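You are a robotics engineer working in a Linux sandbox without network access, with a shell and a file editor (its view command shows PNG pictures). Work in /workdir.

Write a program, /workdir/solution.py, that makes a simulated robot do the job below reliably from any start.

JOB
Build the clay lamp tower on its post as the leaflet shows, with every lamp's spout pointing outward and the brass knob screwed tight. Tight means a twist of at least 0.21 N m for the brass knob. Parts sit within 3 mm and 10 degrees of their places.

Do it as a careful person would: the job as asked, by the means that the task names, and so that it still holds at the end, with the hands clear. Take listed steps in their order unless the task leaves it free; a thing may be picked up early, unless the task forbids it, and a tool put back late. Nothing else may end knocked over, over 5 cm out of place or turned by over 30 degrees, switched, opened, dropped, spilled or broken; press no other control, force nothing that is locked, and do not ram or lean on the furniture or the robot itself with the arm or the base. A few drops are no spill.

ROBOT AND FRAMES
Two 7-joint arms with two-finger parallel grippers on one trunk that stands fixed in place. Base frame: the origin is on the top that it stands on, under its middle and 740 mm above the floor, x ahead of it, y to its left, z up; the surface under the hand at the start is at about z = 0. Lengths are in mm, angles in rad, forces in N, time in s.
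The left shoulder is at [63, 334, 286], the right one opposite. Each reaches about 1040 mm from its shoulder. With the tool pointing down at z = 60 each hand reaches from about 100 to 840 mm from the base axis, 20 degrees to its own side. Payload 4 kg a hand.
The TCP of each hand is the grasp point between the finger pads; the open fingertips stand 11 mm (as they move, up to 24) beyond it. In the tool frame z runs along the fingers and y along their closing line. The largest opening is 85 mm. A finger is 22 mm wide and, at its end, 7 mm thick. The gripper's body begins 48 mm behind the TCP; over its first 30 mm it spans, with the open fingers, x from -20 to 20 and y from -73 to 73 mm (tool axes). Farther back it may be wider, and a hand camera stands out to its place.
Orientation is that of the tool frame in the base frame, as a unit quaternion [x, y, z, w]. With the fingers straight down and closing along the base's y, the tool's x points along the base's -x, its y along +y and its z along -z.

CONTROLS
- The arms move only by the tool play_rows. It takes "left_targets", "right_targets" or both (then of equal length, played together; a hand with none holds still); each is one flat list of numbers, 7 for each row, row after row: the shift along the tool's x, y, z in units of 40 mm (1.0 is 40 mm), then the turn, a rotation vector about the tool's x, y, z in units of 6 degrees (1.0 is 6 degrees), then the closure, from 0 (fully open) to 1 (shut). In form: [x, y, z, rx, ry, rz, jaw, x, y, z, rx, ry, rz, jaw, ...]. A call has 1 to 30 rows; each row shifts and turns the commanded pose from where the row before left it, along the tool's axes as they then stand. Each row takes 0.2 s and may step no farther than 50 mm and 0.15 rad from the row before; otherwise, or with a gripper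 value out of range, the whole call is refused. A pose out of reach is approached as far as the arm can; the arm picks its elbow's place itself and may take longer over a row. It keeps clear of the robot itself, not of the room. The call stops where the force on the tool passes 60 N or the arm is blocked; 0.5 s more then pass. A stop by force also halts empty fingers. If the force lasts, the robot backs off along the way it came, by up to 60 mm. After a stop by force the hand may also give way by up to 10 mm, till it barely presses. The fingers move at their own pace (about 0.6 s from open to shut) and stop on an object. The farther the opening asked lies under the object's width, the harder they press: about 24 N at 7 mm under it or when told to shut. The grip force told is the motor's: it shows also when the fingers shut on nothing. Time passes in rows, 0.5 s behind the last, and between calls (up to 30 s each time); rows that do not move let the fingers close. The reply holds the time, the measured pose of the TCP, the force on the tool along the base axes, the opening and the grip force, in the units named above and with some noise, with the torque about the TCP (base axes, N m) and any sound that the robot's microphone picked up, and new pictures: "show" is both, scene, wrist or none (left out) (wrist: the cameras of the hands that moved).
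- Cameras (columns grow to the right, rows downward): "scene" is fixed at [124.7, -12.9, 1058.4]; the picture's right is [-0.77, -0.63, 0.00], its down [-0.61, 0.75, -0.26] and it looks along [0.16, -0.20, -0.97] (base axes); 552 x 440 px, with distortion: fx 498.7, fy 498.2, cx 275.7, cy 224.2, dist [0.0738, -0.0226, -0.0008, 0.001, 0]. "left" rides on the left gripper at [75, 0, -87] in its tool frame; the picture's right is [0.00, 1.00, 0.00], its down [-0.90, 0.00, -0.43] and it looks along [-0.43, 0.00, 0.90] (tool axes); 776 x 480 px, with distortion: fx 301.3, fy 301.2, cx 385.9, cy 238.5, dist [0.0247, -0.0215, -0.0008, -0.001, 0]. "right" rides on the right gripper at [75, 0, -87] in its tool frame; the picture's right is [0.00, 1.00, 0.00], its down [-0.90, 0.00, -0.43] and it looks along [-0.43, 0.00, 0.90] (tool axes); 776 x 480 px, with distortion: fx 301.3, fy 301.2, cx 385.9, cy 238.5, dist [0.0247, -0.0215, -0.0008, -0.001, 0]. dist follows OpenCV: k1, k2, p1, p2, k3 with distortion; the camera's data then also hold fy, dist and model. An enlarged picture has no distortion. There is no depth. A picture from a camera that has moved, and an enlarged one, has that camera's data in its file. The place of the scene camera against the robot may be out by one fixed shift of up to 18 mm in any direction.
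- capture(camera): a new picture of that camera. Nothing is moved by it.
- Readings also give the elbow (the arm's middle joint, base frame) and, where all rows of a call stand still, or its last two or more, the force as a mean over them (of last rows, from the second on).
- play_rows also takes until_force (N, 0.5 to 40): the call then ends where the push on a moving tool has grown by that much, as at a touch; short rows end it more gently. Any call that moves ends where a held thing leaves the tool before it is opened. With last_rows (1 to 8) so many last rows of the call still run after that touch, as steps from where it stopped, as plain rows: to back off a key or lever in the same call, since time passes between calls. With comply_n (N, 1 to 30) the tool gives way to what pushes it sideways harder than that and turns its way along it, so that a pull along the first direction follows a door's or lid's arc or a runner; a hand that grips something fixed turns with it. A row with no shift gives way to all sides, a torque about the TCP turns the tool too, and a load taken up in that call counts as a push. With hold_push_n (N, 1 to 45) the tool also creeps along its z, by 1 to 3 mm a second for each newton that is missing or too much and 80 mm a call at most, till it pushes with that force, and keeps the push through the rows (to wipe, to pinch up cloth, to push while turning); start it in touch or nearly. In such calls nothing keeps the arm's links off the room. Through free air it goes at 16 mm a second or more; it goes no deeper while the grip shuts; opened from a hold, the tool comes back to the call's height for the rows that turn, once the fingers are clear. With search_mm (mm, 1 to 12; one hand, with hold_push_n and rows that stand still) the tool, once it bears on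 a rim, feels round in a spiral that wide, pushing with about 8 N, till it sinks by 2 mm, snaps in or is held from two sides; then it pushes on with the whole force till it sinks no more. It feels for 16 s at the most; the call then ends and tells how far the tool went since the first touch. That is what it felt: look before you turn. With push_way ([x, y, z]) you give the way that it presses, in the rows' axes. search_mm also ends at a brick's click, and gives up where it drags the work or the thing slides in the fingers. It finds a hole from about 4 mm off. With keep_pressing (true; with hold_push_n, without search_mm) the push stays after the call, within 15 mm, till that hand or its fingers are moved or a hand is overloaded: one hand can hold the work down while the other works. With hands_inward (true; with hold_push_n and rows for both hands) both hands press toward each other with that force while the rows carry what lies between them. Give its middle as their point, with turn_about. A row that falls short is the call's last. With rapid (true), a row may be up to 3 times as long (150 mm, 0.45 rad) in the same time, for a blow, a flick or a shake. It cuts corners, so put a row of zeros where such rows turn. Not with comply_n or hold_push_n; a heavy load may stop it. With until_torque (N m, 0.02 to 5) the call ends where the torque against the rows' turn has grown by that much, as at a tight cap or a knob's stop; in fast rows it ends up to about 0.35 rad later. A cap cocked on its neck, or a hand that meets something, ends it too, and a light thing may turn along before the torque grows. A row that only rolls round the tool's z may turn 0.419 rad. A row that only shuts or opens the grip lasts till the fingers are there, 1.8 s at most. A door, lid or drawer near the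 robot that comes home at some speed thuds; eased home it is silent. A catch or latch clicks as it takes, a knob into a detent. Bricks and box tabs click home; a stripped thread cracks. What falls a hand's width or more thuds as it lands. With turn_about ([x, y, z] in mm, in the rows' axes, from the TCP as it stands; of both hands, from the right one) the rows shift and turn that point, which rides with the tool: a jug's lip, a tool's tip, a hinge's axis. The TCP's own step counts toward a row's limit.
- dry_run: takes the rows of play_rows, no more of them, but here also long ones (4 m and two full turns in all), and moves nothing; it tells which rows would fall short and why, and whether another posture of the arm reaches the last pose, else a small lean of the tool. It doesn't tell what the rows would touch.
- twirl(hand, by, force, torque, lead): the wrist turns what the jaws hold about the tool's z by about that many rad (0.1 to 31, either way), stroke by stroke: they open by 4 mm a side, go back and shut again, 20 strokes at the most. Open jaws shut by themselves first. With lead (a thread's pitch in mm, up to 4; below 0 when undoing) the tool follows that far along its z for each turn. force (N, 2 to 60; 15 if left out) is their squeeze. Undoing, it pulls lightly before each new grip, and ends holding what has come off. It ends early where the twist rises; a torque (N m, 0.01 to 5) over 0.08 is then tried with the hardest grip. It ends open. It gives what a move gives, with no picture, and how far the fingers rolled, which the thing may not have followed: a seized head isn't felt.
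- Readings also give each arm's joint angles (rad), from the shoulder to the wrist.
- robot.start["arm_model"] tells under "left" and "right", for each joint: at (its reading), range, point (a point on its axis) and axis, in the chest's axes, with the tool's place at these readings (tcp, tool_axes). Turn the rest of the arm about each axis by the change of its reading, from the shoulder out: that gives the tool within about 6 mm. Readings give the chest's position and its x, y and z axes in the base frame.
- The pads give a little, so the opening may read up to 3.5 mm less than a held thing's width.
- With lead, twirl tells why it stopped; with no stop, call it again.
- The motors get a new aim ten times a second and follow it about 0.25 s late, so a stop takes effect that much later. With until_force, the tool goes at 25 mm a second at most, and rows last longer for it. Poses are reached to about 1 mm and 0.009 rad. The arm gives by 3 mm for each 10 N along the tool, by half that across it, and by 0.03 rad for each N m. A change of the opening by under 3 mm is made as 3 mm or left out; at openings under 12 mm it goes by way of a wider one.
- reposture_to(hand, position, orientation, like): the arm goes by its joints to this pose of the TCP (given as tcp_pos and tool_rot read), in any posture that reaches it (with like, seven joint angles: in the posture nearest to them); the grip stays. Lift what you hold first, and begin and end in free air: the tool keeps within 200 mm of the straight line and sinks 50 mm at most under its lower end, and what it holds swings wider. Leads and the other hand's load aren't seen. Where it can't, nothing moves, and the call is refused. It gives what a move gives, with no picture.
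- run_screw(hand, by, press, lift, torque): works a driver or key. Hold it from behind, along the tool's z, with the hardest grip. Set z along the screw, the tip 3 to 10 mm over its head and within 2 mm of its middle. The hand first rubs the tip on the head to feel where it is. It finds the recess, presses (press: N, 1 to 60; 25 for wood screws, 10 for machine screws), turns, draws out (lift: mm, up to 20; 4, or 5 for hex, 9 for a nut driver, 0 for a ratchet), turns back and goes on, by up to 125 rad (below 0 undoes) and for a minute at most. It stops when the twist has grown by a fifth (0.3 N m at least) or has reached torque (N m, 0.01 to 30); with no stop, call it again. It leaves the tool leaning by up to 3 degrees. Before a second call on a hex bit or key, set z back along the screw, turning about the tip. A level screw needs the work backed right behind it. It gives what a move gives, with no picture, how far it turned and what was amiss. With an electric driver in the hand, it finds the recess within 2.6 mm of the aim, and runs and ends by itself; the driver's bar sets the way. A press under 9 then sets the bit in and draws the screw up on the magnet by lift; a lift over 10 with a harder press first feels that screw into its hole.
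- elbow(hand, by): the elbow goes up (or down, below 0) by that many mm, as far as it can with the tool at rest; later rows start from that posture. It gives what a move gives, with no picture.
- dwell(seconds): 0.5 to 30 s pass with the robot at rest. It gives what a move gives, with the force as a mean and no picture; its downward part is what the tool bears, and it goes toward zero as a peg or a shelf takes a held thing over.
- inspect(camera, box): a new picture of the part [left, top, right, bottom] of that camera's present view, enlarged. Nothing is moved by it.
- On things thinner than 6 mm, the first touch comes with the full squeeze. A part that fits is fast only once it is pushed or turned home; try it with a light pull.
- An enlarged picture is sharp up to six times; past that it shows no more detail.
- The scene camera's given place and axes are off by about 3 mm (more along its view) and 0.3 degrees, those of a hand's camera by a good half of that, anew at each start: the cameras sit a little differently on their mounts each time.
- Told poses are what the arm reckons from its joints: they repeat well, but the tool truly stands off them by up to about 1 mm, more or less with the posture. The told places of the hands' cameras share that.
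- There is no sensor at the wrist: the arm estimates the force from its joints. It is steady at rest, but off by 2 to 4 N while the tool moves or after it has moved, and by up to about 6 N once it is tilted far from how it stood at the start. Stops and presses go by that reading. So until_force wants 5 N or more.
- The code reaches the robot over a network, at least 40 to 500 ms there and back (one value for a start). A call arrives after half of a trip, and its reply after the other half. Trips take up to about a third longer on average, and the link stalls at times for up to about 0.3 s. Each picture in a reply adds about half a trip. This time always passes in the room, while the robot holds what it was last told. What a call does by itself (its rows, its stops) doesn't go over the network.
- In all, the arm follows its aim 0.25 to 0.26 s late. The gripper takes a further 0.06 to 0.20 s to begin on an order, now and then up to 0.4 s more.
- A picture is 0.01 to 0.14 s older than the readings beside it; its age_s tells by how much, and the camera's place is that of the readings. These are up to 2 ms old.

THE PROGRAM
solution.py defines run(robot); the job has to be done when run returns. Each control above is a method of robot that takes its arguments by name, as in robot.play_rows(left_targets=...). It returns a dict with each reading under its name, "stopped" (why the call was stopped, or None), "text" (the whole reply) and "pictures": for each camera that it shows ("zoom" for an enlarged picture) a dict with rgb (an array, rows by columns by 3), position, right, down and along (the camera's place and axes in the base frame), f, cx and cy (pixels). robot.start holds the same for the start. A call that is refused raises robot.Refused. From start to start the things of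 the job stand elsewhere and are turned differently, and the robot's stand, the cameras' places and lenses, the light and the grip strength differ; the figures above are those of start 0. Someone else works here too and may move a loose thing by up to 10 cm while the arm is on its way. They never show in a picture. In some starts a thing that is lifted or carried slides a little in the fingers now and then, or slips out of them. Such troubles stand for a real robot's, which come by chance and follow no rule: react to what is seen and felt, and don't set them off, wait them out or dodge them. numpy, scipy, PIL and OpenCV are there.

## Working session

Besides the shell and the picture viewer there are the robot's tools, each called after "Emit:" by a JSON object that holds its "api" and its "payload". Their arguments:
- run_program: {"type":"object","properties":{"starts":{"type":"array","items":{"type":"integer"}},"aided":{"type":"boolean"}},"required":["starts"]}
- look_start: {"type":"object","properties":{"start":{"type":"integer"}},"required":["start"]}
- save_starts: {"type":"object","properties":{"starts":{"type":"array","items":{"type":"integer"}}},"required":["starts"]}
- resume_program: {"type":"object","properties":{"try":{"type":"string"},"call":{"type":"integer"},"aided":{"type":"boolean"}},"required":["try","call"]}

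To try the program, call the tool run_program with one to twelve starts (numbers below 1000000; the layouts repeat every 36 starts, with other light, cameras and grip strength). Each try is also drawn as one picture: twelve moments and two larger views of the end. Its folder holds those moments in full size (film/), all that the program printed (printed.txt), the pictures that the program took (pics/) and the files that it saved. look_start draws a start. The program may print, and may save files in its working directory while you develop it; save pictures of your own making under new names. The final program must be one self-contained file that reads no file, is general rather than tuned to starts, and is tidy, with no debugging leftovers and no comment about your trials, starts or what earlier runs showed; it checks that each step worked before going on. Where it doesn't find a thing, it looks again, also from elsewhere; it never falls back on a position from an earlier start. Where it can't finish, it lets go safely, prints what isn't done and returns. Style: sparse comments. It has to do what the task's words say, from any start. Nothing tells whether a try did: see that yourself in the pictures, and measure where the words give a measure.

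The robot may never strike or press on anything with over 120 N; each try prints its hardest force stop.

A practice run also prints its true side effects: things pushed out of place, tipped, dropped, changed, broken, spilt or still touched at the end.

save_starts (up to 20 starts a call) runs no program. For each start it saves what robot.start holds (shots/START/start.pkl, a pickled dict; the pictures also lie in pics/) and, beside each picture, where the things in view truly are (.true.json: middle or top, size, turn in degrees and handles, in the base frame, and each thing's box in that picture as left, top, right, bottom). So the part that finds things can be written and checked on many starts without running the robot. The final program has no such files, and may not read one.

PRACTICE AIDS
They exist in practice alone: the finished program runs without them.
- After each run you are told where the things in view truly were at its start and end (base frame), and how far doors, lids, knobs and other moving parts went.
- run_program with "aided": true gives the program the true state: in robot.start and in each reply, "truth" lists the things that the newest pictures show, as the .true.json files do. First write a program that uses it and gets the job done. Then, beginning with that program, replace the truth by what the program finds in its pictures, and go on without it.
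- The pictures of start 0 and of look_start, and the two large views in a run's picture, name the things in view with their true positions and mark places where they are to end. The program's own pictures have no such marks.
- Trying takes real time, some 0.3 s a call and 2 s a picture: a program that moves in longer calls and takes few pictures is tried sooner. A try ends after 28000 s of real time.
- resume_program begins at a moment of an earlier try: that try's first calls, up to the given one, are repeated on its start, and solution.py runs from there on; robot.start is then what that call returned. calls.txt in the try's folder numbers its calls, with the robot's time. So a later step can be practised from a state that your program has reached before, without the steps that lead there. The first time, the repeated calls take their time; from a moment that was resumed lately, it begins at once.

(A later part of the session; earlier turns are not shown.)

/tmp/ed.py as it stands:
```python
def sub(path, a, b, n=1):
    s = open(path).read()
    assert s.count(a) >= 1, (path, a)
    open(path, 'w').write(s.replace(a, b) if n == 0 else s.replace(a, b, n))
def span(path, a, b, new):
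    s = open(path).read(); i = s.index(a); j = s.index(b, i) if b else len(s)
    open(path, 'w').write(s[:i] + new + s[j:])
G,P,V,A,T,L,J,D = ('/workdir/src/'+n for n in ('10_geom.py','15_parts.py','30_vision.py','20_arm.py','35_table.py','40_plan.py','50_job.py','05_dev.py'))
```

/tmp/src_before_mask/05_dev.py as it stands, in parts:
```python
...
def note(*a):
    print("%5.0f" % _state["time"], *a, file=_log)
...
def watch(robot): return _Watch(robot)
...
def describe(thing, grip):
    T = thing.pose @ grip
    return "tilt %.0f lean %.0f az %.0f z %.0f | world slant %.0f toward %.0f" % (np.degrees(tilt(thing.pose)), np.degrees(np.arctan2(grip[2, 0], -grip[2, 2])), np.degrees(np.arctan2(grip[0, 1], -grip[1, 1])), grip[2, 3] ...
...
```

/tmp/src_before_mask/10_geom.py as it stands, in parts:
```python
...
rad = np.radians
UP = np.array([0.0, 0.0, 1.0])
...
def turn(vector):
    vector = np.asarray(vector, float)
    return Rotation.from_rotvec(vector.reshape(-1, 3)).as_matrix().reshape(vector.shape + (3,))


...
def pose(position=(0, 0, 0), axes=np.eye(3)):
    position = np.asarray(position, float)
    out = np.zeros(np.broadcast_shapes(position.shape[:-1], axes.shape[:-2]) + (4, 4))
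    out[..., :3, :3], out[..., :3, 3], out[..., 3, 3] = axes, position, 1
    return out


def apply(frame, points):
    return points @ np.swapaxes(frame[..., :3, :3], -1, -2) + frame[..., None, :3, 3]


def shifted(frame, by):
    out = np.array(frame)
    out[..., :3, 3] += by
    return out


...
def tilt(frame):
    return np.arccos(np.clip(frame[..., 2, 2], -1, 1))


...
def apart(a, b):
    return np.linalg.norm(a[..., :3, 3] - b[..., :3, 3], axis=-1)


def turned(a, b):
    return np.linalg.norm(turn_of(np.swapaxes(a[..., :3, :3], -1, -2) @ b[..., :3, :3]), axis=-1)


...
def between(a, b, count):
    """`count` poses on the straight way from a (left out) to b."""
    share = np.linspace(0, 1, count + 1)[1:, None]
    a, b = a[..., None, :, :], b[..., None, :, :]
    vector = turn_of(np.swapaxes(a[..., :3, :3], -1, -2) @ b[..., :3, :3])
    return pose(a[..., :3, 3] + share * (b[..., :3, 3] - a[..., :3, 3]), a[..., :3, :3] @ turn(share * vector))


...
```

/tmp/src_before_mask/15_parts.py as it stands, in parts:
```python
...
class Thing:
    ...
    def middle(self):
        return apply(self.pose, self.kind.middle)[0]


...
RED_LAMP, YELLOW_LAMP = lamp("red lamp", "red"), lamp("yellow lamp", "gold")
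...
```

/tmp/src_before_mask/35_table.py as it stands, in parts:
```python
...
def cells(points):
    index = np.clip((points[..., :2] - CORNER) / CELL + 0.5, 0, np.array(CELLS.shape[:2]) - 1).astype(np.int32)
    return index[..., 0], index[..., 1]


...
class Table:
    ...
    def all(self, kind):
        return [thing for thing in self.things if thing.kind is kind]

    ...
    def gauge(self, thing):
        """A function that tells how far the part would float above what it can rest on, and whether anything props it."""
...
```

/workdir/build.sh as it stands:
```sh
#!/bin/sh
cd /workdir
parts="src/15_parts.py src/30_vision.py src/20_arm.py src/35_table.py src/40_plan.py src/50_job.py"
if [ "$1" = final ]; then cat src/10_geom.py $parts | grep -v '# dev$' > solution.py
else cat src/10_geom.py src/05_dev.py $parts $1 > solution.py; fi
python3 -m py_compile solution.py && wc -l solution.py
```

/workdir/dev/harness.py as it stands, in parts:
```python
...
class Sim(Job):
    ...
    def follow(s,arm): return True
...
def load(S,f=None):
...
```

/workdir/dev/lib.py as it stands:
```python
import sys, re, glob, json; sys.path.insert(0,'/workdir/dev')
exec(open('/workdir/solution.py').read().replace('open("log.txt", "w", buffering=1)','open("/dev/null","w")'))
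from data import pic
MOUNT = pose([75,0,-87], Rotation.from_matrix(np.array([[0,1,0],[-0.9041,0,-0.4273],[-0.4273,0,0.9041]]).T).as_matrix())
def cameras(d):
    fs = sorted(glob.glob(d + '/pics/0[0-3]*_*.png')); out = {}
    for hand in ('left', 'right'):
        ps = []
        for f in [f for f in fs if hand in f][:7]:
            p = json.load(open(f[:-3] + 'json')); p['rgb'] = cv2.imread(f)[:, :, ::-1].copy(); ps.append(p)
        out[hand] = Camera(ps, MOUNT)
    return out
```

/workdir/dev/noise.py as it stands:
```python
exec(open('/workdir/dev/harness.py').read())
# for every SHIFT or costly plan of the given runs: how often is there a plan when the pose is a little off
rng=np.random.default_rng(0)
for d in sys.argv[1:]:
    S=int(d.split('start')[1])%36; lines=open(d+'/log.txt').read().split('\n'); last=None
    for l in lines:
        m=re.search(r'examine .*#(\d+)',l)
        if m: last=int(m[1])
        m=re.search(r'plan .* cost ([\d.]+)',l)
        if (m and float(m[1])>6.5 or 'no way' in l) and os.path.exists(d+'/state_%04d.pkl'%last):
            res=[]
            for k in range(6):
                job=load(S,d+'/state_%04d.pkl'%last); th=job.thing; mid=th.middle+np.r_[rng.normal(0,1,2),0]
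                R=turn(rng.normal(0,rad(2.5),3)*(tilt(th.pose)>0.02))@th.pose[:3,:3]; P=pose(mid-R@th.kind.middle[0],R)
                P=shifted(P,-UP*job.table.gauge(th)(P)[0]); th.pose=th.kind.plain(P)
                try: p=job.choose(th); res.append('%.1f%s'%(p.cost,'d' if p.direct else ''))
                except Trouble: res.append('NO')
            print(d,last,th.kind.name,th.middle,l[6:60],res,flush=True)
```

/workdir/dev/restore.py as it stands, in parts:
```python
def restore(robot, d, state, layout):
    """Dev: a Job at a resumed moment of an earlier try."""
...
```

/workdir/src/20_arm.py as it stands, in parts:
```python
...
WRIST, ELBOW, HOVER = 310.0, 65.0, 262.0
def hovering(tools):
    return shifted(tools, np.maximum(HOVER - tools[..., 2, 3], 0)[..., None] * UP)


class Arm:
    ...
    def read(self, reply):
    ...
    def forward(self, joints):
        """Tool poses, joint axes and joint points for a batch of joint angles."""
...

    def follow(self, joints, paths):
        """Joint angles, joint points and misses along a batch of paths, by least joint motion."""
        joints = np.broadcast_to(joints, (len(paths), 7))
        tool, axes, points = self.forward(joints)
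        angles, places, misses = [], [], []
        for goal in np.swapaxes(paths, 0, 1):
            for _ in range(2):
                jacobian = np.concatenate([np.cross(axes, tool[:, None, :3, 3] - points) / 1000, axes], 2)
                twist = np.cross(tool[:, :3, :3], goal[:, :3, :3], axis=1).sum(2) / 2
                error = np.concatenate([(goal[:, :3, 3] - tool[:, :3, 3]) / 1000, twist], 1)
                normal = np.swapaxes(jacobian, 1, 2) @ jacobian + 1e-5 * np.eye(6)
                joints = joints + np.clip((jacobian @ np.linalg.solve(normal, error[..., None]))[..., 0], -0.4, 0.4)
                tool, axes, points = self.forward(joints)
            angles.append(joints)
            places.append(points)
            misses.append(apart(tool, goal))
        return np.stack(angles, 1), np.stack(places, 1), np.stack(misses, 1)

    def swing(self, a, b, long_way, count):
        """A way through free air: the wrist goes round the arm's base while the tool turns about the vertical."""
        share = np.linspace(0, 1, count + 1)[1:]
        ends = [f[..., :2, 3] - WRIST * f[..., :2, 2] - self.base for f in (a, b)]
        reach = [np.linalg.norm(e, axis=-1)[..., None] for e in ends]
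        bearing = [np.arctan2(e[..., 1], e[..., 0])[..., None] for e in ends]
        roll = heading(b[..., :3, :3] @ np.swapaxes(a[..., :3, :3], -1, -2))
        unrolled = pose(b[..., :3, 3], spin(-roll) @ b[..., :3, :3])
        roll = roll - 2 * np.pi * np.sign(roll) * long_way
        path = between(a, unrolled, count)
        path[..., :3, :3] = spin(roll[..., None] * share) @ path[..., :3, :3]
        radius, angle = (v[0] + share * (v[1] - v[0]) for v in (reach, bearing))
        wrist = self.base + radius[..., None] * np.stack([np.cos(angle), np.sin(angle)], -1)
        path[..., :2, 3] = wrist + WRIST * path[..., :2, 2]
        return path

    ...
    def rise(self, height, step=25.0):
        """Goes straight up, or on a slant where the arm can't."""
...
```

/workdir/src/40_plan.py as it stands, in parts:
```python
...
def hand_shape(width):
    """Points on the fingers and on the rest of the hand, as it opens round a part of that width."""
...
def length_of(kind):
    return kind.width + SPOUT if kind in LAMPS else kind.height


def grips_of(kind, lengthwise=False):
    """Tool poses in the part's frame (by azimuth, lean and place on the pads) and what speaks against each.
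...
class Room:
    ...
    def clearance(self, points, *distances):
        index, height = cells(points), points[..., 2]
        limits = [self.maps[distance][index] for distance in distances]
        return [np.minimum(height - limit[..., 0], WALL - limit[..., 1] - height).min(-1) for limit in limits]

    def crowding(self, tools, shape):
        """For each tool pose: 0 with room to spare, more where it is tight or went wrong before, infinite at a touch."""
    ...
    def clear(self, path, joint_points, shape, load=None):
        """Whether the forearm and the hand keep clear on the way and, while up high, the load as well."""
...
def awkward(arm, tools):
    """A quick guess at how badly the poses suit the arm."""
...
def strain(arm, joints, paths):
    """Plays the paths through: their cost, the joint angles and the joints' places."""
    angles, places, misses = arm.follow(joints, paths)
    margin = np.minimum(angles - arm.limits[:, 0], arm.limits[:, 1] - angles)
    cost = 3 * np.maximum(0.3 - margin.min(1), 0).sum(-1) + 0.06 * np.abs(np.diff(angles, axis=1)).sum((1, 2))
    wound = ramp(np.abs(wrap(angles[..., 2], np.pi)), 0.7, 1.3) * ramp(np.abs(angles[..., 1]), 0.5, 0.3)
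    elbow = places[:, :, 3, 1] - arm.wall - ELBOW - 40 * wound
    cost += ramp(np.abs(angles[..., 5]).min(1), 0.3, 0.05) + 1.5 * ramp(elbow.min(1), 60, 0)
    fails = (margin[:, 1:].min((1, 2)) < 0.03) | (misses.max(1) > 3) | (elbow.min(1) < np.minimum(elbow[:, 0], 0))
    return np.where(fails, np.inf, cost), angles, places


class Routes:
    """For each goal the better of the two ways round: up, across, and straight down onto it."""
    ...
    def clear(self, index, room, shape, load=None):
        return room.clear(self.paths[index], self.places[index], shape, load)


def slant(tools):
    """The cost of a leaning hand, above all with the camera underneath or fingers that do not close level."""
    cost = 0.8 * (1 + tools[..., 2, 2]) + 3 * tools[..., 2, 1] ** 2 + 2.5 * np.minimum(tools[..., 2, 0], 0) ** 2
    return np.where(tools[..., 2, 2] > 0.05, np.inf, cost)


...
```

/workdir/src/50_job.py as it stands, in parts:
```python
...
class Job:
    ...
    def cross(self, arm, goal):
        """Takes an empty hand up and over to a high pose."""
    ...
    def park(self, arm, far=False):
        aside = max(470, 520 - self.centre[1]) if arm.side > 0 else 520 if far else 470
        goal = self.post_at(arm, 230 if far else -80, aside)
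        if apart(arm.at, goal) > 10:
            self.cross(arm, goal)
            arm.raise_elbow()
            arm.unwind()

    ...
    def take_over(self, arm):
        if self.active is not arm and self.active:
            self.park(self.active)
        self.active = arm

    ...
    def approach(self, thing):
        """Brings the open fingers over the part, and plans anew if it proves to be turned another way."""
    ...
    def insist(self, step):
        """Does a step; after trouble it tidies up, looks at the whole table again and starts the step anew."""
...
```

```bash
cd /workdir; cat > /tmp/h.py <<'E'
exec(open('/workdir/dev/harness.py').read())
np.set_printoptions(precision=2)
for f in ('runs/021_start44/state_0186.pkl','runs/028_start80/state_0197.pkl'):
    job=load(8,f); th=job.thing; kind=th.kind; job.take_over(None); arm=job.arms[0]; print(arm.limits.T, arm.joints)
    slack=2; lw=1
    room=job.room(arm,th,slack); width=(length_of(kind) if lw else kind.width)-2*slack; grips,cost=grips_of(kind,lw); picks=th.pose@grips
    b=np.isfinite(cost+slant(picks)+awkward(arm,picks)); sh=hand_shape(width); T=picks[b]; ok=np.isfinite(room.crowding(T,sh)); G=T[ok]
    r=Routes(arm,arm.joints,arm.at,G)
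    for i in range(0,len(G),3):
        for lwy in (0,1):
            s=hovering(arm.at); path=np.concatenate([s[None],arm.swing(s,hovering(G[i]),lwy,17),between(hovering(G[i]),G[i],4)])
            ang,pl,miss=arm.follow(arm.joints,path[None]); mg=np.minimum(ang-arm.limits[:,0],arm.limits[:,1]-ang)[0]
            dense=between(path[:-1],path[1:],3).reshape(-1,4,4); cr=room.crowding(dense,sh)
            print(i,lwy,G[i][:3,3].round(),'margin',mg.min(0)[[1,3,5,6]],'at',mg.argmin(0)[[1,3,5,6]],'miss %.1f'%miss.max(),'hits',np.flatnonzero(~np.isfinite(cr))//3)
    # why the right arm has none
    arm=job.arms[1]; room=job.room(arm,th,slack)
    b=np.isfinite(cost+slant(picks)); T=picks[b]; ok=np.isfinite(room.crowding(T,sh)); G=T[ok]
    print('right, any reach',len(G),np.linalg.norm(G[:,:3,3]-WRIST*G[:,:3,2]-arm.points[1],axis=1).round())
E
python3 /tmp/h.py | cut -c1-300
```

```text
[[-3.05 -2.2  -3.05  0.03 -3.05 -2.04 -3.05]
 [ 3.05  2.2   3.05  2.53  3.05  2.04  3.05]] [ 0.06 -0.11 -0.18  2.16 -0.29  1.26  2.23]
0 0 [145. 328.  29.] margin [ 1.27  0.26  0.42 -0.39] at [21 20 17 21] miss 0.0 hits []
0 1 [145. 328.  29.] margin [1.26 0.25 0.42 0.21] at [21 20 17 17] miss 1.2 hits []
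3 0 [141. 328.  32.] margin [ 1.28  0.24  0.43 -0.39] at [21 20 17 21] miss 0.0 hits []
3 1 [141. 328.  32.] margin [1.27 0.24 0.42 0.2 ] at [21 20 17 17] miss 1.2 hits []
6 0 [136. 328.  31.] margin [ 1.27  0.22  0.43 -0.4 ] at [21 20 17 21] miss 0.0 hits []
6 1 [136. 328.  31.] margin [1.27 0.22 0.43 0.19] at [21 20 17 17] miss 1.2 hits [15 16]
9 0 [134. 328.  33.] margin [ 1.28  0.22  0.43 -0.4 ] at [21 20 17 21] miss 0.0 hits []
9 1 [134. 328.  33.] margin [1.28 0.21 0.43 0.19] at [21 20 17 17] miss 1.2 hits [15 16]
right, any reach 0 []
[[-3.05 -2.2  -3.05  0.03 -3.05 -2.04 -3.05]
 [ 3.05  2.2   3.05  2.53  3.05  2.04  3.05]] [-0.42 -0.29  0.46  2.27  0.07  1.42  2.93]
0 0 [145. 325.  31.] margin [ 1.35  0.19  0.45 -0.29] at [21 20 17 21] miss 0.1 hits []
0 1 [145. 325.  31.] margin [ 1.32  0.2   0.45 -0.22] at [21 20 17 21] miss 2.4 hits []
3 0 [140. 326.  33.] margin [ 1.35  0.18  0.46 -0.29] at [21 20 17 21] miss 0.1 hits []
3 1 [140. 326.  33.] margin [ 1.33  0.19  0.46 -0.25] at [21 20 17 21] miss 2.3 hits []
6 0 [135. 325.  32.] margin [ 1.35  0.16  0.46 -0.29] at [21 20 17 21] miss 0.1 hits []
6 1 [135. 325.  32.] margin [ 1.31  0.18  0.46 -0.3 ] at [21 20 17 21] miss 2.3 hits []
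9 0 [136. 326.  36.] margin [ 1.36  0.17  0.46 -0.29] at [21 20 17 21] miss 0.1 hits []
9 1 [136. 326.  36.] margin [ 1.33  0.18  0.46 -0.29] at [21 20 17 21] miss 2.3 hits []
12 0 [133. 326.  37.] margin [ 1.37  0.16  0.46 -0.29] at [21 20 17 21] miss 0.1 hits []
12 1 [133. 326.  37.] margin [ 1.33  0.17  0.46 -0.31] at [21 20 17 21] miss 2.3 hits [16 16]
15 0 [140. 329.  32.] margin [ 1.3   0.2   0.44 -0.71] at [21 20 17 21] miss 0.1 hits []
15 1 [140. 329.  32.] margin [1.29 0.21 0.45 0.13] at [21 20 17  0] miss 3.5 hits [16]
18 0 [133. 328.  32.] margin [ 1.3   0.18  0.44 -0.72] at [21 20 17 21] miss 0.1 hits []
18 1 [133. 328.  32.] margin [1.29 0.19 0.45 0.13] at [21 20 17  0] miss 3.4 hits [15 16 16]
right, any reach 0 []
```

```bash
cd /workdir; sed -i 's/job.take_over(None); arm=job.arms\[0\]/arm=job.arms[0]; job.park(arm)/' /tmp/h.py; python3 /tmp/h.py | cut -c1-300; grep -n "^19[0-9]\|^20[0-9]\|^21[0-9]" runs/028_start80/calls.txt | cut -d: -f2 | tr '\n' ';'
```

```text
[[-3.05 -2.2  -3.05  0.03 -3.05 -2.04 -3.05]
 [ 3.05  2.2   3.05  2.53  3.05  2.04  3.05]] [-0.61 -0.15  0.22  1.93  0.03  1.35  0.82]
0 0 [145. 328.  29.] margin [ 1.27  0.26  0.42 -0.36] at [21 20 17 21] miss 0.0 hits []
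0 1 [145. 328.  29.] margin [1.26 0.26 0.42 0.08] at [21 20 16 20] miss 0.0 hits []
3 0 [141. 328.  32.] margin [ 1.28  0.24  0.43 -0.36] at [21 20 17 21] miss 0.0 hits []
3 1 [141. 328.  32.] margin [1.27 0.25 0.42 0.08] at [21 20 16 21] miss 0.0 hits []
6 0 [136. 328.  31.] margin [ 1.27  0.23  0.43 -0.37] at [21 20 17 21] miss 0.0 hits []
6 1 [136. 328.  31.] margin [1.27 0.23 0.43 0.06] at [21 20 16 21] miss 0.0 hits [15]
9 0 [134. 328.  33.] margin [ 1.28  0.22  0.43 -0.37] at [21 20 17 21] miss 0.0 hits []
9 1 [134. 328.  33.] margin [1.27 0.22 0.43 0.06] at [21 20 16 21] miss 0.0 hits [15 16]
right, any reach 11 [801. 800. 799. 800. 798. 799. 797. 795. 798. 796. 794.]
[[-3.05 -2.2  -3.05  0.03 -3.05 -2.04 -3.05]
 [ 3.05  2.2   3.05  2.53  3.05  2.04  3.05]] [-0.8  -0.14  0.06  1.93  0.01  1.35  0.86]
0 0 [145. 325.  31.] margin [ 1.31  0.21  0.45 -0.32] at [21 20 16 21] miss 0.1 hits []
0 1 [145. 325.  31.] margin [ 1.33  0.2   0.45 -0.12] at [21 20 17 17] miss 0.1 hits []
3 0 [140. 326.  33.] margin [ 1.31  0.19  0.45 -0.33] at [21 20 16 21] miss 0.1 hits []
3 1 [140. 326.  33.] margin [ 1.34  0.19  0.46 -0.12] at [21 20 17 17] miss 0.1 hits []
6 0 [135. 325.  32.] margin [ 1.3   0.18  0.45 -0.35] at [21 20 16 21] miss 0.1 hits []
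6 1 [135. 325.  32.] margin [ 1.33  0.17  0.46 -0.13] at [21 20 17 17] miss 0.1 hits []
9 0 [136. 326.  36.] margin [ 1.32  0.18  0.45 -0.34] at [21 20 16 21] miss 0.1 hits []
9 1 [136. 326.  36.] margin [ 1.35  0.18  0.46 -0.13] at [21 20 17 17] miss 0.1 hits []
12 0 [133. 326.  37.] margin [ 1.32  0.17  0.45 -0.35] at [21 20 16 21] miss 0.1 hits []
12 1 [133. 326.  37.] margin [ 1.35  0.17  0.46 -0.13] at [21 20 17 17] miss 0.1 hits []
15 0 [140. 329.  32.] margin [ 1.3   0.21  0.45 -0.4 ] at [21 20 17 21] miss 0.1 hits []
15 1 [140. 329.  32.] margin [1.28 0.22 0.43 0.09] at [21 20 16 21] miss 0.1 hits [15]
18 0 [133. 328.  32.] margin [ 1.3   0.19  0.45 -0.41] at [21 20 17 21] miss 0.1 hits []
18 1 [133. 328.  32.] margin [1.28 0.19 0.44 0.08] at [21 20 16 21] miss 0.1 hits [15 15 16]
right, any reach 15 [744. 744. 742. 743. 742. 742. 741. 739. 738. 741. 740. 739. 740. 739. 738.]
190 252.2 s dry_run;191 253.2 s play_rows;192 253.3 s inspect;193 253.5 s dry_run;194 253.6 s dry_run;195 253.7 s dry_run;196 254.9 s play_rows;197 255.0 s inspect;198 255.8 s dry_run;199 260.2 s play_rows;200 261.4 s dry_run;201 263.8 s play_rows;202 265.1 s dry_run;203 267.7 s play_rows;204 269.4 s dwell;205 270.4 s dwell;206 270.6 s dry_run;207 272.9 s play_rows;208 273.0 s capture;209 273.1 s dry_run;210 275.7 s play_rows;211 275.8 s capture;212 275.9 s dry_run;213 277.9 s play_rows;214 278.0 s capture;215 278.1 s dry_run;216 280.7 s play_rows;217 280.8 s capture;218 281.1 s dry_run;219 282.5 s play_rows;
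```

```bash
cd /workdir; cp -r src /tmp/src_before_limit; cat > /tmp/e.py <<'E'
exec(open('/tmp/ed.py').read())
span(A,'    def follow(self, joints, paths):','    def swing(','''    def follow(self, joints, paths):
        """Joint angles, joint points and misses along a batch of paths, by least joint motion.

        Where the wrist rolls to its stop, the other joints make up for a little more."""
        joints = np.broadcast_to(joints, (len(paths), 7))
        tool, axes, points = self.forward(joints)
        angles, places, misses, excess = [], [], [], 0
        for goal in np.swapaxes(paths, 0, 1):
            beyond = np.zeros(len(paths))
            for _ in range(2):
                jacobian = np.concatenate([np.cross(axes, tool[:, None, :3, 3] - points) / 1000, axes], 2)
                jacobian[beyond != 0, 6] = 0
                twist = np.cross(tool[:, :3, :3], goal[:, :3, :3], axis=1).sum(2) / 2
                error = np.concatenate([(goal[:, :3, 3] - tool[:, :3, 3]) / 1000, twist], 1)
                normal = np.swapaxes(jacobian, 1, 2) @ jacobian + 1e-5 * np.eye(6)
                joints = joints + np.clip((jacobian @ np.linalg.solve(normal, error[..., None]))[..., 0], -0.4, 0.4)
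                beyond = joints[:, 6] - np.clip(joints[:, 6], *self.limits[6])
                joints[:, 6] -= beyond
                excess = excess + np.abs(beyond)
                tool, axes, points = self.forward(joints)
            angles.append(joints)
            places.append(points)
            misses.append(apart(tool, goal) + 7 * excess)
        return np.stack(angles, 1), np.stack(places, 1), np.stack(misses, 1)

''')
sub(L,'''    fails = (margin[:, 1:].min((1, 2)) < 0.03) |''','''    cost += 4 * (margin[:, 1:, 6].min(1) < 0.03)
    fails = (margin[:, 1:, :6].min((1, 2)) < 0.03) |''')
E
python3 /tmp/e.py
cat > /tmp/probe.py <<'E'

def run(robot):
    robot = watch(robot)
    job = restore(robot, "/workdir/runs/028_start80", "state_0197.pkl", 8)
    thing = [t for t in job.table.all(RED_LAMP) if tilt(t.pose) > 0.5][0]
    global elbow_check
    def elbow_check(arm, guess, reply, options):
        real = arm.forward(arm.joints[None])[2][0, 3]; np.set_printoptions(precision=2)
        note("   elbow", arm.hand, "off", (real - guess[1][0, -1, 3]).round(), guess[0][0, -1], arm.joints, "miss %.1f %.1f" % (apart(arm.at, arm.aim), np.degrees(turned(arm.at, arm.aim))))
    plan = job.approach(thing)
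    arm = plan.arm; arm.rise(HOVER)
    job.insist(job.add)
    job.take_over(None)
E
cat dev/restore.py /tmp/probe.py > /tmp/probe2.py; ./build.sh /tmp/probe2.py;  export OMP_NUM_THREADS=1; python3 dev/noise.py runs/028_start80 runs/021_start44 | cut -c1-220
```

```text
1816 solution.py
runs/028_start80 197 red lamp [135.5 319.8  20.2] TROUBLE there is no way to take the red lamp ['NO', 'NO', '12.3', '14.1', '13.0', '13.8']
runs/021_start44 186 red lamp [138.1 321.3  18.8] plan red lamp left cost 11.1 SHIFT w52 tilt 56 lean 10 ['NO', 'NO', 'NO', '19.0', 'NO', 'NO']
runs/021_start44 229 red lamp [384.3 487.7  15.7] plan red lamp left cost 7.4 direct tilt 47 lean 0 az - ['8.9d', '1.3', '1.3', '1.3', '1.2', '1.3']
runs/021_start44 720 brass knob [ 170.4 -402.    15.4] plan brass knob right cost 10.8 SHIFT w30 tilt 91 lean ['14.2', '18.2', '14.1', '14.2', '10.8', '10.7']
```

Emit:
{"api": "resume_program", "payload": {"try": "028_start80", "call": 203, "aided": true}}

```text
start 80: the program ran to its end; ended at 450 s after 140 calls; force stops 0; side effects: none; picture: runs/029_start80/film.png
truly, at the start (base frame, mm): lamp tower foot middle [215.0, 15.0, 97.0], turned -83.0 degrees; short bead middle [360.0, 89.0, 20.0], turned -176.0 degrees; wide tier middle [402.0, 354.0, 28.0], turned -170.0 degrees; red oil lamp middle [151.0, 163.0, 25.0], turned 169.0 degrees; red oil lamp middle [184.0, 241.0, 25.0], turned -110.0 degrees; red oil lamp middle [136.0, 325.0, 17.0], turned -161.0 degrees; red oil lamp middle [279.0, 156.0, 25.0], turned -100.0 degrees; tall bead middle [369.0, -119.0, 35.0], turned 138.0 degrees; narrow tier middle [400.0, -322.0, 28.0], turned -84.0 degrees; yellow oil lamp middle [154.0, -120.0, 25.0], turned -140.0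 degrees; yellow oil lamp middle [150.0, -210.0, 25.0], turned 145.0 degrees; yellow oil lamp middle [188.0, -304.0, 25.0], turned -60.0 degrees; yellow oil lamp middle [279.0, -134.0, 25.0], turned -100.0 degrees; brass knob middle [171.0, -403.0, 15.0], turned -143.0 degrees; leaflet middle [560.0, -16.0, 133.0], turned -95.0 degrees; wide tier board middle [288.0, 260.0, 6.0], turned -90.0 degrees
truly, at the end (base frame, mm): lamp tower foot middle [215.0, 16.0, 97.0], turned -83.0 degrees; short bead middle [215.0, 15.0, 54.0], turned -70.0 degrees; wide tier middle [214.0, 16.0, 84.0], turned 97.0 degrees; red oil lamp middle [151.0, 163.0, 25.0], turned 169.0 degrees; red oil lamp middle [184.0, 241.0, 25.0], turned -110.0 degrees; red oil lamp middle [136.0, 6.0, 81.0], turned -83.0 degrees; red oil lamp middle [279.0, 156.0, 25.0], turned -100.0 degrees; tall bead middle [369.0, -119.0, 35.0], turned 138.0 degrees; narrow tier middle [400.0, -322.0, 28.0], turned -84.0 degrees; yellow oil lamp middle [154.0, -120.0, 25.0], turned -140.0 degrees; yellow oil lamp middle [150.0, -210.0, 25.0], turned 145.0 degrees; yellow oil lamp middle [188.0, -304.0, 25.0], turned -60.0 degrees; yellow oil lamp middle [279.0, -134.0, 25.0], turned -100.0 degrees; brass knob middle [171.0, -403.0, 15.0], turned -143.0 degrees; cloth middle [276.0, 602.0, 26.0], its own corners [[272.0, 603.0, 1.0], [232.0, 695.0, 10.0], [225.0, 553.0, 16.0], [220.0, 499.0, 1.0]], 20% lying open; narrow tier board middle [288.0, -240.0, 6.0], turned -90.0 degrees
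```

```bash
cd /workdir; grep -v "look " runs/029_start80/log.txt | cut -c1-200 | head -60
```

```text
  269 plan red lamp left cost 14.3 SHIFT w56 tilt 60 lean 105 az 75 z 19 | world slant 45 toward 180
  272    elbow left off [-0. -0. -0.] [-0.76 -0.14  0.11  1.93  0.01  1.36  0.86] [-0.76 -0.14  0.1   1.93  0.01  1.36  0.86] miss 0.0 0.0
  278    elbow left off [-0. -3.  1.] [-0.67  0.25 -0.74  2.16  0.02  1.58  3.05] [-0.65  0.24 -0.7   2.16  0.02  1.58  3.06] miss 0.8 0.1
  280    elbow left off [  1.  23. -11.] [-0.46  0.71 -0.56  2.35  0.24  0.99  2.82] [-0.53  0.75 -0.67  2.34  0.3   1.01  2.73] miss 0.9 0.2
  280    confirm d[-0.07  0.59  0.23] r[-0.03 -0.   -0.01] red lamp m0.50 n36 err [-1.23 -0.06  1.76] tilt 60/53 dyaw 0.0 #8
  283    elbow left off [  9.  56. -18.] [-0.78  0.28 -0.88  2.16  0.04  1.58  2.99] [-0.98  0.41 -1.2   2.15  0.09  1.59  2.8 ] miss 0.7 0.2
  285    elbow left off [-0. -0.  0.] [-0.83  0.31 -0.96  2.16  0.05  1.58  2.96] [-0.84  0.3  -0.96  2.16  0.05  1.58  2.96] miss 0.0 0.1
  287    elbow left off [ 0. -1.  0.] [-0.78  0.24 -0.97  1.9   0.14  1.4   2.89] [-0.77  0.24 -0.96  1.9   0.14  1.4   2.89] miss 0.5 0.3
  289    elbow left off [3. 4. 1.] [-0.66 -0.2  -1.15  2.12 -0.31  1.39  2.79] [-0.65 -0.19 -1.15  2.11 -0.31  1.39  2.77] miss 0.5 0.1
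  291    elbow left off [-0. -2.  0.] [-0.77  0.1  -1.04  2.01  0.01  1.37  2.86] [-0.73  0.1  -1.    2.01  0.    1.37  2.87] miss 1.1 0.1
  291    examine red lamp m0.40 n77 err [-1.18  0.15  0.36] tilt 55/53 dyaw 0.0 #20
  298    elbow left off [-1.  1.  0.] [-1.53 -0.15 -0.54  1.91 -0.08  1.36  1.01] [-1.51 -0.15 -0.53  1.92 -0.08  1.36  1.  ] miss 1.1 0.5
  298    unwind left [-1.51 -0.15 -0.53  1.92 -0.08  1.36  1.  ]
  301       -> [-1.   -0.14 -0.1   1.93 -0.01  1.35  0.9 ] [218.8 519.7 324.9]
  301 plan red lamp left cost 17.6 SHIFT w56 tilt 55 lean 105 az 90 z 19 | world slant 51 toward -174
  303    elbow left off [-0. -1. -0.] [-1.   -0.14 -0.1   1.93 -0.01  1.36  0.9 ] [-1.   -0.14 -0.1   1.93 -0.01  1.35  0.9 ] miss 0.1 0.2
  309    elbow left off [ 1. -1.  0.] [-0.82  0.36 -0.79  2.15  0.01  1.6   3.05] [-0.81  0.36 -0.78  2.15  0.01  1.6   3.06] miss 0.8 0.1
  311    elbow left off [ -7.  48. -30.] [-0.62  0.82 -0.6   2.29  0.24  1.06  2.87] [-0.75  0.91 -0.8   2.29  0.36  1.11  2.68] miss 0.7 0.2
  311    confirm d[-0.05 -0.2   0.15] r[0.03 0.   0.01] red lamp m0.26 n37 err [-1.24 -0.07  0.25] tilt 55/53 dyaw 0.0 #28
  312    elbow left off [-1.  1.  0.] [-0.72  0.98 -0.75  2.29  0.41  1.05  2.66] [-0.72  0.98 -0.75  2.29  0.41  1.05  2.66] miss 1.0 0.2
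  315    elbow left off [-1.  2. -1.] [-0.67  1.09 -0.66  2.27  0.51  0.95  2.63] [-0.68  1.1  -0.67  2.27  0.51  0.95  2.62] miss 0.7 0.2
  315    confirm d[-0.07 -0.32 -0.01] r[0.4  0.   0.11] red lamp m0.44 n33 err [-1.11 -0.17  0.34] tilt 55/53 dyaw 0.0 #31
  316    elbow left off [-1. -1.  2.] [-0.67  1.1  -0.67  2.27  0.51  0.95  2.62] [-0.68  1.09 -0.67  2.27  0.51  0.95  2.62] miss 1.2 0.4
  316    gripped 55.6 43.9 [0.96 0.18 0.68] [-1.6 -1.9  2.1]
  317    elbow left off [ 12.   1. -16.] [-0.7   1.03 -0.72  2.28  0.46  1.    2.64] [-0.68  1.07 -0.69  2.28  0.49  0.97  2.63] miss 16.8 0.1
  318    elbow left off [ 12.   1. -17.] [-0.7   1.03 -0.73  2.27  0.46  1.01  2.64] [-0.68  1.07 -0.69  2.28  0.49  0.97  2.63] miss 17.2 0.1
  319    elbow left off [ 12.   1. -17.] [-0.7   1.03 -0.72  2.29  0.46  0.99  2.64] [-0.68  1.07 -0.69  2.28  0.49  0.97  2.63] miss 17.2 0.0
  320    elbow left off [ 10.   2. -14.] [-0.7   1.03 -0.73  2.26  0.45  1.02  2.64] [-0.69  1.07 -0.69  2.28  0.49  0.97  2.63] miss 17.6 0.0
  320    elbow left off [ 12.   0. -15.] [-0.71  1.03 -0.72  2.3   0.47  0.99  2.63] [-0.69  1.07 -0.69  2.28  0.49  0.97  2.63] miss 17.3 0.0
  322    elbow left off [ 1. -3.  2.] [-0.7   1.03 -0.73  2.25  0.45  1.03  2.65] [-0.69  1.02 -0.72  2.24  0.44  1.03  2.66] miss 1.1 0.0
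  324    elbow left off [  3.  33. -18.] [-0.97  0.5  -1.08  2.11  0.06  1.61  2.86] [-1.04  0.58 -1.22  2.1   0.09  1.62  2.74] miss 1.1 0.0
  324    follow 0.82 n900 d[-0.43  0.02 -0.2 ] r[-0.04  0.36  0.03] err [-0.64  0.23  0.29] tilt 55/53 dyaw 0.0 #45
  329    elbow left off [ 1.  4. -3.] [-1.22  0.62 -0.9   2.14 -0.62  1.11  2.31] [-1.22  0.63 -0.92  2.13 -0.6   1.11  2.29] miss 1.7 0.3
  329    set down at [349.95 242.26  17.86] tilt 41
  329    follow 0.85 n900 d[-0.08  0.77  0.26] r[-0.13 -0.05 -0.11] err [-0.77 -1.43  0.99] tilt 41/40 dyaw 0.0 #48
  332    elbow left off [-0. -0.  0.] [-1.07  1.13 -0.69  2.18 -0.47  0.67  2.55] [-1.07  1.12 -0.69  2.18 -0.48  0.66  2.56] miss 0.3 0.3
  333    elbow left off [-0.  0. -0.] [-1.07  1.17 -0.67  2.17 -0.47  0.65  2.58] [-1.07  1.17 -0.68  2.17 -0.46  0.64  2.57] miss 0.6 0.2
  334    elbow left off [-1. -0.  1.] [-1.06  1.19 -0.67  2.16 -0.46  0.63  2.58] [-1.06  1.19 -0.67  2.16 -0.46  0.63  2.58] miss 0.5 0.4
  334    over the mouth [-0.29 -0.11 14.36] [0.12 0.23 0.24] [-2.6  0.8  3.3]
  336    elbow left off [ 0. -0.  0.] [-1.06  1.21 -0.66  2.16 -0.45  0.62  2.59] [-1.06  1.21 -0.66  2.15 -0.44  0.63  2.59] miss 1.2 0.5
  337    elbow left off [-0. -0.  1.] [-1.06  1.23 -0.65  2.15 -0.44  0.61  2.6 ] [-1.06  1.23 -0.66  2.15 -0.44  0.62  2.59] miss 2.2 0.3
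  337    lowered [ 0.71 -0.21  1.06] [-0.24 -0.03 -0.17] [-0.6  1.3  9.2] 55.6
  339    elbow left off [ 0. -1.  2.] [-1.06  1.23 -0.65  2.15 -0.44  0.61  2.59] [-1.06  1.23 -0.66  2.15 -0.44  0.62  2.59] miss 2.1 0.2
  340    elbow left off [-1.  2. -3.] [-1.07  1.16 -0.68  2.17 -0.46  0.65  2.56] [-1.07  1.17 -0.68  2.17 -0.45  0.65  2.56] miss 2.6 0.2
  343    elbow left off [ 1. -0. -0.] [-1.23  0.63 -0.93  2.13 -0.6   1.1   2.29] [-1.23  0.63 -0.93  2.13 -0.6   1.1   2.29] miss 0.3 0.0
  346    elbow left off [-0.  0. -0.] [-0.86  0.46 -0.37  2.15 -0.79  1.32  2.56] [-0.86  0.46 -0.37  2.15 -0.79  1.32  2.56] miss 0.1 0.0
  349    elbow left off [-1. -1. -0.] [-0.64 -0.23 -0.48  2.23 -0.43  0.98  1.16] [-0.64 -0.24 -0.48  2.23 -0.43  0.98  1.18] miss 0.4 0.4
  351    elbow left off [-0. -1. -0.] [-0.6  -0.23 -0.84  2.18 -0.42  0.89  0.77] [-0.61 -0.23 -0.85  2.18 -0.43  0.89  0.77] miss 0.8 0.0
  353    elbow left off [0. 1. 0.] [-0.49 -0.51 -1.03  2.17 -0.61  1.01  0.51] [-0.49 -0.51 -1.03  2.17 -0.61  1.01  0.51] miss 0.7 0.1
  353    examine red lamp m0.36 n68 err [ 0.53 -1.07  0.79] tilt 48/46 dyaw 0.0 #67
  358    elbow left off [-1.  3.  0.] [-1.09 -0.14 -0.18  1.92 -0.03  1.35  0.92] [-1.05 -0.13 -0.15  1.92 -0.02  1.36  0.91] miss 0.9 0.4
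  358 plan red lamp right cost 1.9 SHIFT w48 tilt 48 lean -18 az 150 z 30 | world slant 30 toward 6
  362    elbow right off [ 0. -0.  0.] [-0.46 -0.22  0.15  2.    0.04  1.36  0.6 ] [-0.46 -0.22  0.15  1.99  0.04  1.36  0.61] miss 0.5 0.1
  367    elbow right off [-6. -1.  2.] [ 1.27  0.74 -0.23  1.07  0.69  1.33 -1.48] [ 1.29  0.73 -0.19  1.07  0.66  1.32 -1.47] miss 2.2 0.2
  369    elbow right off [ 1.  0. -0.] [ 1.31  0.88 -0.14  1.28  0.75  1.01 -1.69] [ 1.31  0.89 -0.14  1.28  0.75  1.01 -1.69] miss 0.4 0.1
  369    confirm d[-1.8  -0.91  0.5 ] r[-0.04 -0.   -0.12] red lamp m0.28 n32 err [-0.87 -0.39 -0.57] tilt 48/46 dyaw 0.0 #77
  371    elbow right off [-1.  0.  0.] [ 1.31  0.92 -0.13  1.3   0.77  0.97 -1.73] [ 1.32  0.92 -0.13  1.3   0.77  0.97 -1.73] miss 0.5 0.1
  373    elbow right off [-1. -0.  0.] [ 1.33  0.99 -0.1   1.32  0.79  0.9  -1.78] [ 1.33  0.99 -0.1   1.32  0.79  0.89 -1.78] miss 0.9 0.1
  373    confirm d[-1.44 -1.17  0.38] r[-0.05 -0.   -0.15] red lamp m0.32 n32 err [-0.65 -0.08 -0.3 ] tilt 48/46 dyaw 0.0 #80
  374    elbow right off [-0. -0.  0.] [ 1.33  0.99 -0.1   1.32  0.79  0.9  -1.78] [ 1.33  0.99 -0.1   1.32  0.79  0.89 -1.78] miss 0.7 0.1
```

```bash
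cd /workdir; ./build.sh; ls runs/029_start80/state*; cat > /tmp/h.py <<'E'
exec(open('/workdir/dev/harness.py').read())
np.set_printoptions(precision=2); rng=np.random.default_rng(1)
for f in ('runs/029_start80/state_0020.pkl','runs/021_start44/state_0186.pkl'):
  for k in range(6):
    job=load(8,f); th=job.thing; kind=th.kind; job.take_over(None); arm=job.arms[0]; job.park(arm)
    mid=th.middle+np.r_[rng.normal(0,1,2),0]*(k>0); R=turn(rng.normal(0,rad(2),3)*(k>0))@th.pose[:3,:3]; P=pose(mid-R@th.kind.middle[0],R); th.pose=shifted(P,-UP*job.table.gauge(th)(P)[0])
    slack=2; lw=1
    room=job.room(arm,th,slack); width=(length_of(kind) if lw else kind.width)-2*slack; grips,cost=grips_of(kind,lw); picks=th.pose@grips
    b=np.isfinite(cost+slant(picks)+awkward(arm,picks)); sh=hand_shape(width); T=picks[b].astype('f4')
    fi=room.clearance(apply(T,sh[0]),0)[0]; bo=room.clearance(apply(T,sh[1]),6)[0]; ok=(fi>=-0.2)&(bo>=2); G=picks[b][ok]
    s='%s tilt %.0f fingers %d body %d both %d'%(th.middle,np.degrees(tilt(th.pose)),(fi>=-0.2).sum(),(bo>=2).sum(),ok.sum())
    if len(G):
        r=Routes(arm,arm.joints,arm.at,G); s+=' routes %d clear %d'%(np.isfinite(r.cost).sum(),sum(np.isfinite(r.cost[i]) and r.clear(i,room,sh) for i in range(len(G))))
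    near=np.flatnonzero((fi>=-0.2)&(bo<2)); near=near[np.argsort(-bo[near])[:4]]
    for i in near:
        pts=apply(T[i],sh[1]); lim=room.maps[6][cells(pts)]; c=pts[:,2]-lim[:,0]; j=c.argmin(); s+='\n      %.0f %s %s %s'%(bo[i],sh[1][j].round(),pts[j].round(),describe(th,grips[b][i])[8:])
    print(s)
E
python3 /tmp/h.py | cut -c1-200
```

```text
1781 solution.py
runs/029_start80/state_0003.pkl
runs/029_start80/state_0020.pkl
runs/029_start80/state_0067.pkl
runs/029_start80/state_0106.pkl
[135.24 321.24  18.08] tilt 55 fingers 151 body 18 both 13 routes 13 clear 13
      1 [-18. -66. -33.] [163. 257.  36.] lean 105 az 75 z 25 | world slant 50 toward 178
      -1 [-18. -66. -23.] [161. 257.  34.] lean 105 az 75 z 23 | world slant 50 toward 178
      -3 [-18. -66. -23.] [163. 257.  33.] lean 105 az 75 z 20 | world slant 50 toward 178
      -4 [-18. -66. -23.] [158. 258.  32.] lean 105 az 75 z 24 | world slant 50 toward 178
[135.68 320.7   18.07] tilt 55 fingers 153 body 17 both 13 routes 13 clear 13
      1 [-18. -66. -23.] [172. 265.  37.] lean 105 az 90 z 17 | world slant 51 toward -173
      1 [-18. -66. -23.] [179. 266.  36.] lean 105 az 90 z 11 | world slant 51 toward -173
      -3 [-18. -66. -23.] [162. 257.  33.] lean 105 az 75 z 23 | world slant 50 toward 178
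      -3 [-18.  66. -23.] [147. 398.   9.] lean 105 az 105 z 20 | world slant 56 toward -164
[135.27 321.79  18.14] tilt 56 fingers 170 body 15 both 13 routes 13 clear 13
      1 [-18. -66. -23.] [160. 258.  36.] lean 105 az 75 z 23 | world slant 49 toward 177
      -1 [-18. -66. -23.] [162. 258.  35.] lean 105 az 75 z 20 | world slant 49 toward 177
      -1 [-18. -66. -33.] [157. 258.  34.] lean 105 az 75 z 27 | world slant 49 toward 177
      -2 [-18. -66. -23.] [157. 258.  33.] lean 105 az 75 z 24 | world slant 49 toward 177
[135.84 321.28  18.46] tilt 57 fingers 144 body 19 both 14 routes 14 clear 14
      1 [-18. -66. -23.] [160. 257.  36.] lean 105 az 75 z 23 | world slant 48 toward 177
      -1 [-18. -66. -23.] [162. 257.  35.] lean 105 az 75 z 20 | world slant 48 toward 177
      -2 [-18. -66. -23.] [157. 258.  33.] lean 105 az 75 z 24 | world slant 48 toward 177
      -2 [-18. -66. -23.] [165. 257.  33.] lean 105 az 75 z 18 | world slant 48 toward 177
[135.25 320.96  18.07] tilt 53 fingers 152 body 17 both 11 routes 11 clear 10
      2 [-18. -66. -23.] [169. 261.  37.] lean 105 az 90 z 16 | world slant 52 toward -179
      1 [-18. -66. -23.] [176. 262.  36.] lean 105 az 90 z 10 | world slant 52 toward -179
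      1 [-18. -66. -23.] [164. 261.  36.] lean 105 az 90 z 20 | world slant 52 toward -179
      0 [-18. -66. -23.] [171. 261.  35.] lean 105 az 90 z 14 | world slant 52 toward -179
[133.35 321.06  18.07] tilt 55 fingers 139 body 15 both 11 routes 11 clear 11
      1 [-18. -66. -33.] [162. 257.  37.] lean 105 az 75 z 25 | world slant 50 toward 178
      -0 [-18. -66. -23.] [159. 258.  35.] lean 105 az 75 z 23 | world slant 50 toward 178
      -2 [-18. -66. -23.] [162. 258.  33.] lean 105 az 75 z 20 | world slant 50 toward 178
      -3 [-18. -66. -23.] [156. 258.  32.] lean 105 az 75 z 24 | world slant 50 toward 178
[137.68 320.84  18.11] tilt 56 fingers 148 body 12 both 11 routes 11 clear 6
      0 [-18. -66. -23.] [164. 258.  36.] lean 105 az 75 z 23 | world slant 49 toward 178
      -1 [-18. -66. -23.] [166. 258.  35.] lean 105 az 75 z 20 | world slant 49 toward 178
      -2 [-18. -66. -23.] [161. 258.  34.] lean 105 az 75 z 24 | world slant 49 toward 178
      -3 [-18. -66. -23.] [168. 258.  34.] lean 105 az 75 z 18 | world slant 49 toward 178
[138.35 320.32  18.12] tilt 56 fingers 140 body 6 both 6 routes 6 clear 3
      2 [-18. -66. -33.] [163. 259.  38.] lean 105 az 75 z 27 | world slant 50 toward 179
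      2 [-18.  66. -23.] [157. 395.  14.] lean 105 az 90 z 21 | world slant 53 toward -173
      1 [-18. -66. -23.] [162. 259.  37.] lean 105 az 75 z 24 | world slant 50 toward 179
      1 [-18.  66. -23.] [165. 395.  13.] lean 105 az 90 z 15 | world slant 53 toward -173
[136.46 320.16  18.56] tilt 58 fingers 131 body 14 both 10 routes 10 clear 4
      2 [-18. -66. -23.] [162. 257.  38.] lean 105 az 75 z 23 | world slant 47 toward 178
      0 [-18. -66. -23.] [164. 257.  37.] lean 105 az 75 z 20 | world slant 47 toward 178
      -1 [-18. -66. -23.] [159. 257.  35.] lean 105 az 75 z 24 | world slant 47 toward 178
      -1 [-18. -66. -23.] [166. 257.  35.] lean 105 az 75 z 18 | world slant 47 toward 178
[137.78 320.87  18.09] tilt 55 fingers 149 body 9 both 8 routes 8 clear 4
      2 [-18.  66. -23.] [152. 395.  14.] lean 105 az 90 z 22 | world slant 53 toward -171
      1 [-18.  66. -23.] [159. 396.  13.] lean 105 az 90 z 16 | world slant 53 toward -171
      1 [-18. -66. -23.] [166. 259.  37.] lean 105 az 75 z 23 | world slant 50 toward -180
      -1 [-18. -66. -23.] [169. 259.  35.] lean 105 az 75 z 20 | world slant 50 toward -180
[138.   320.02  18.39] tilt 57 fingers 130 body 18 both 12 routes 12 clear 8
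      -0 [-18. -66. -23.] [166. 257.  36.] lean 105 az 75 z 23 | world slant 48 toward -180
      -2 [-18. -66. -23.] [168. 257.  34.] lean 105 az 75 z 20 | world slant 48 toward -180
      -3 [-18. -66. -23.] [163. 257.  33.] lean 105 az 75 z 24 | world slant 48 toward -180
      -3 [-18. -66. -23.] [170. 258.  33.] lean 105 az 75 z 18 | world slant 48 toward -180
[136.61 321.75  18.71] tilt 58 fingers 114 body 16 both 11 routes 11 clear 6
      1 [-18. -66. -23.] [164. 258.  37.] lean 105 az 75 z 20 | world slant 47 toward 178
      -1 [-18. -66. -23.] [166. 258.  36.] lean 105 az 75 z 18 | world slant 47 toward 178
      -1 [-18. -66. -23.] [158. 259.  35.] lean 105 az 75 z 24 | world slant 47 toward 178
      -1 [-18. -66. -33.] [161. 259.  35.] lean 105 az 75 z 24 | world slant 47 toward 178
```

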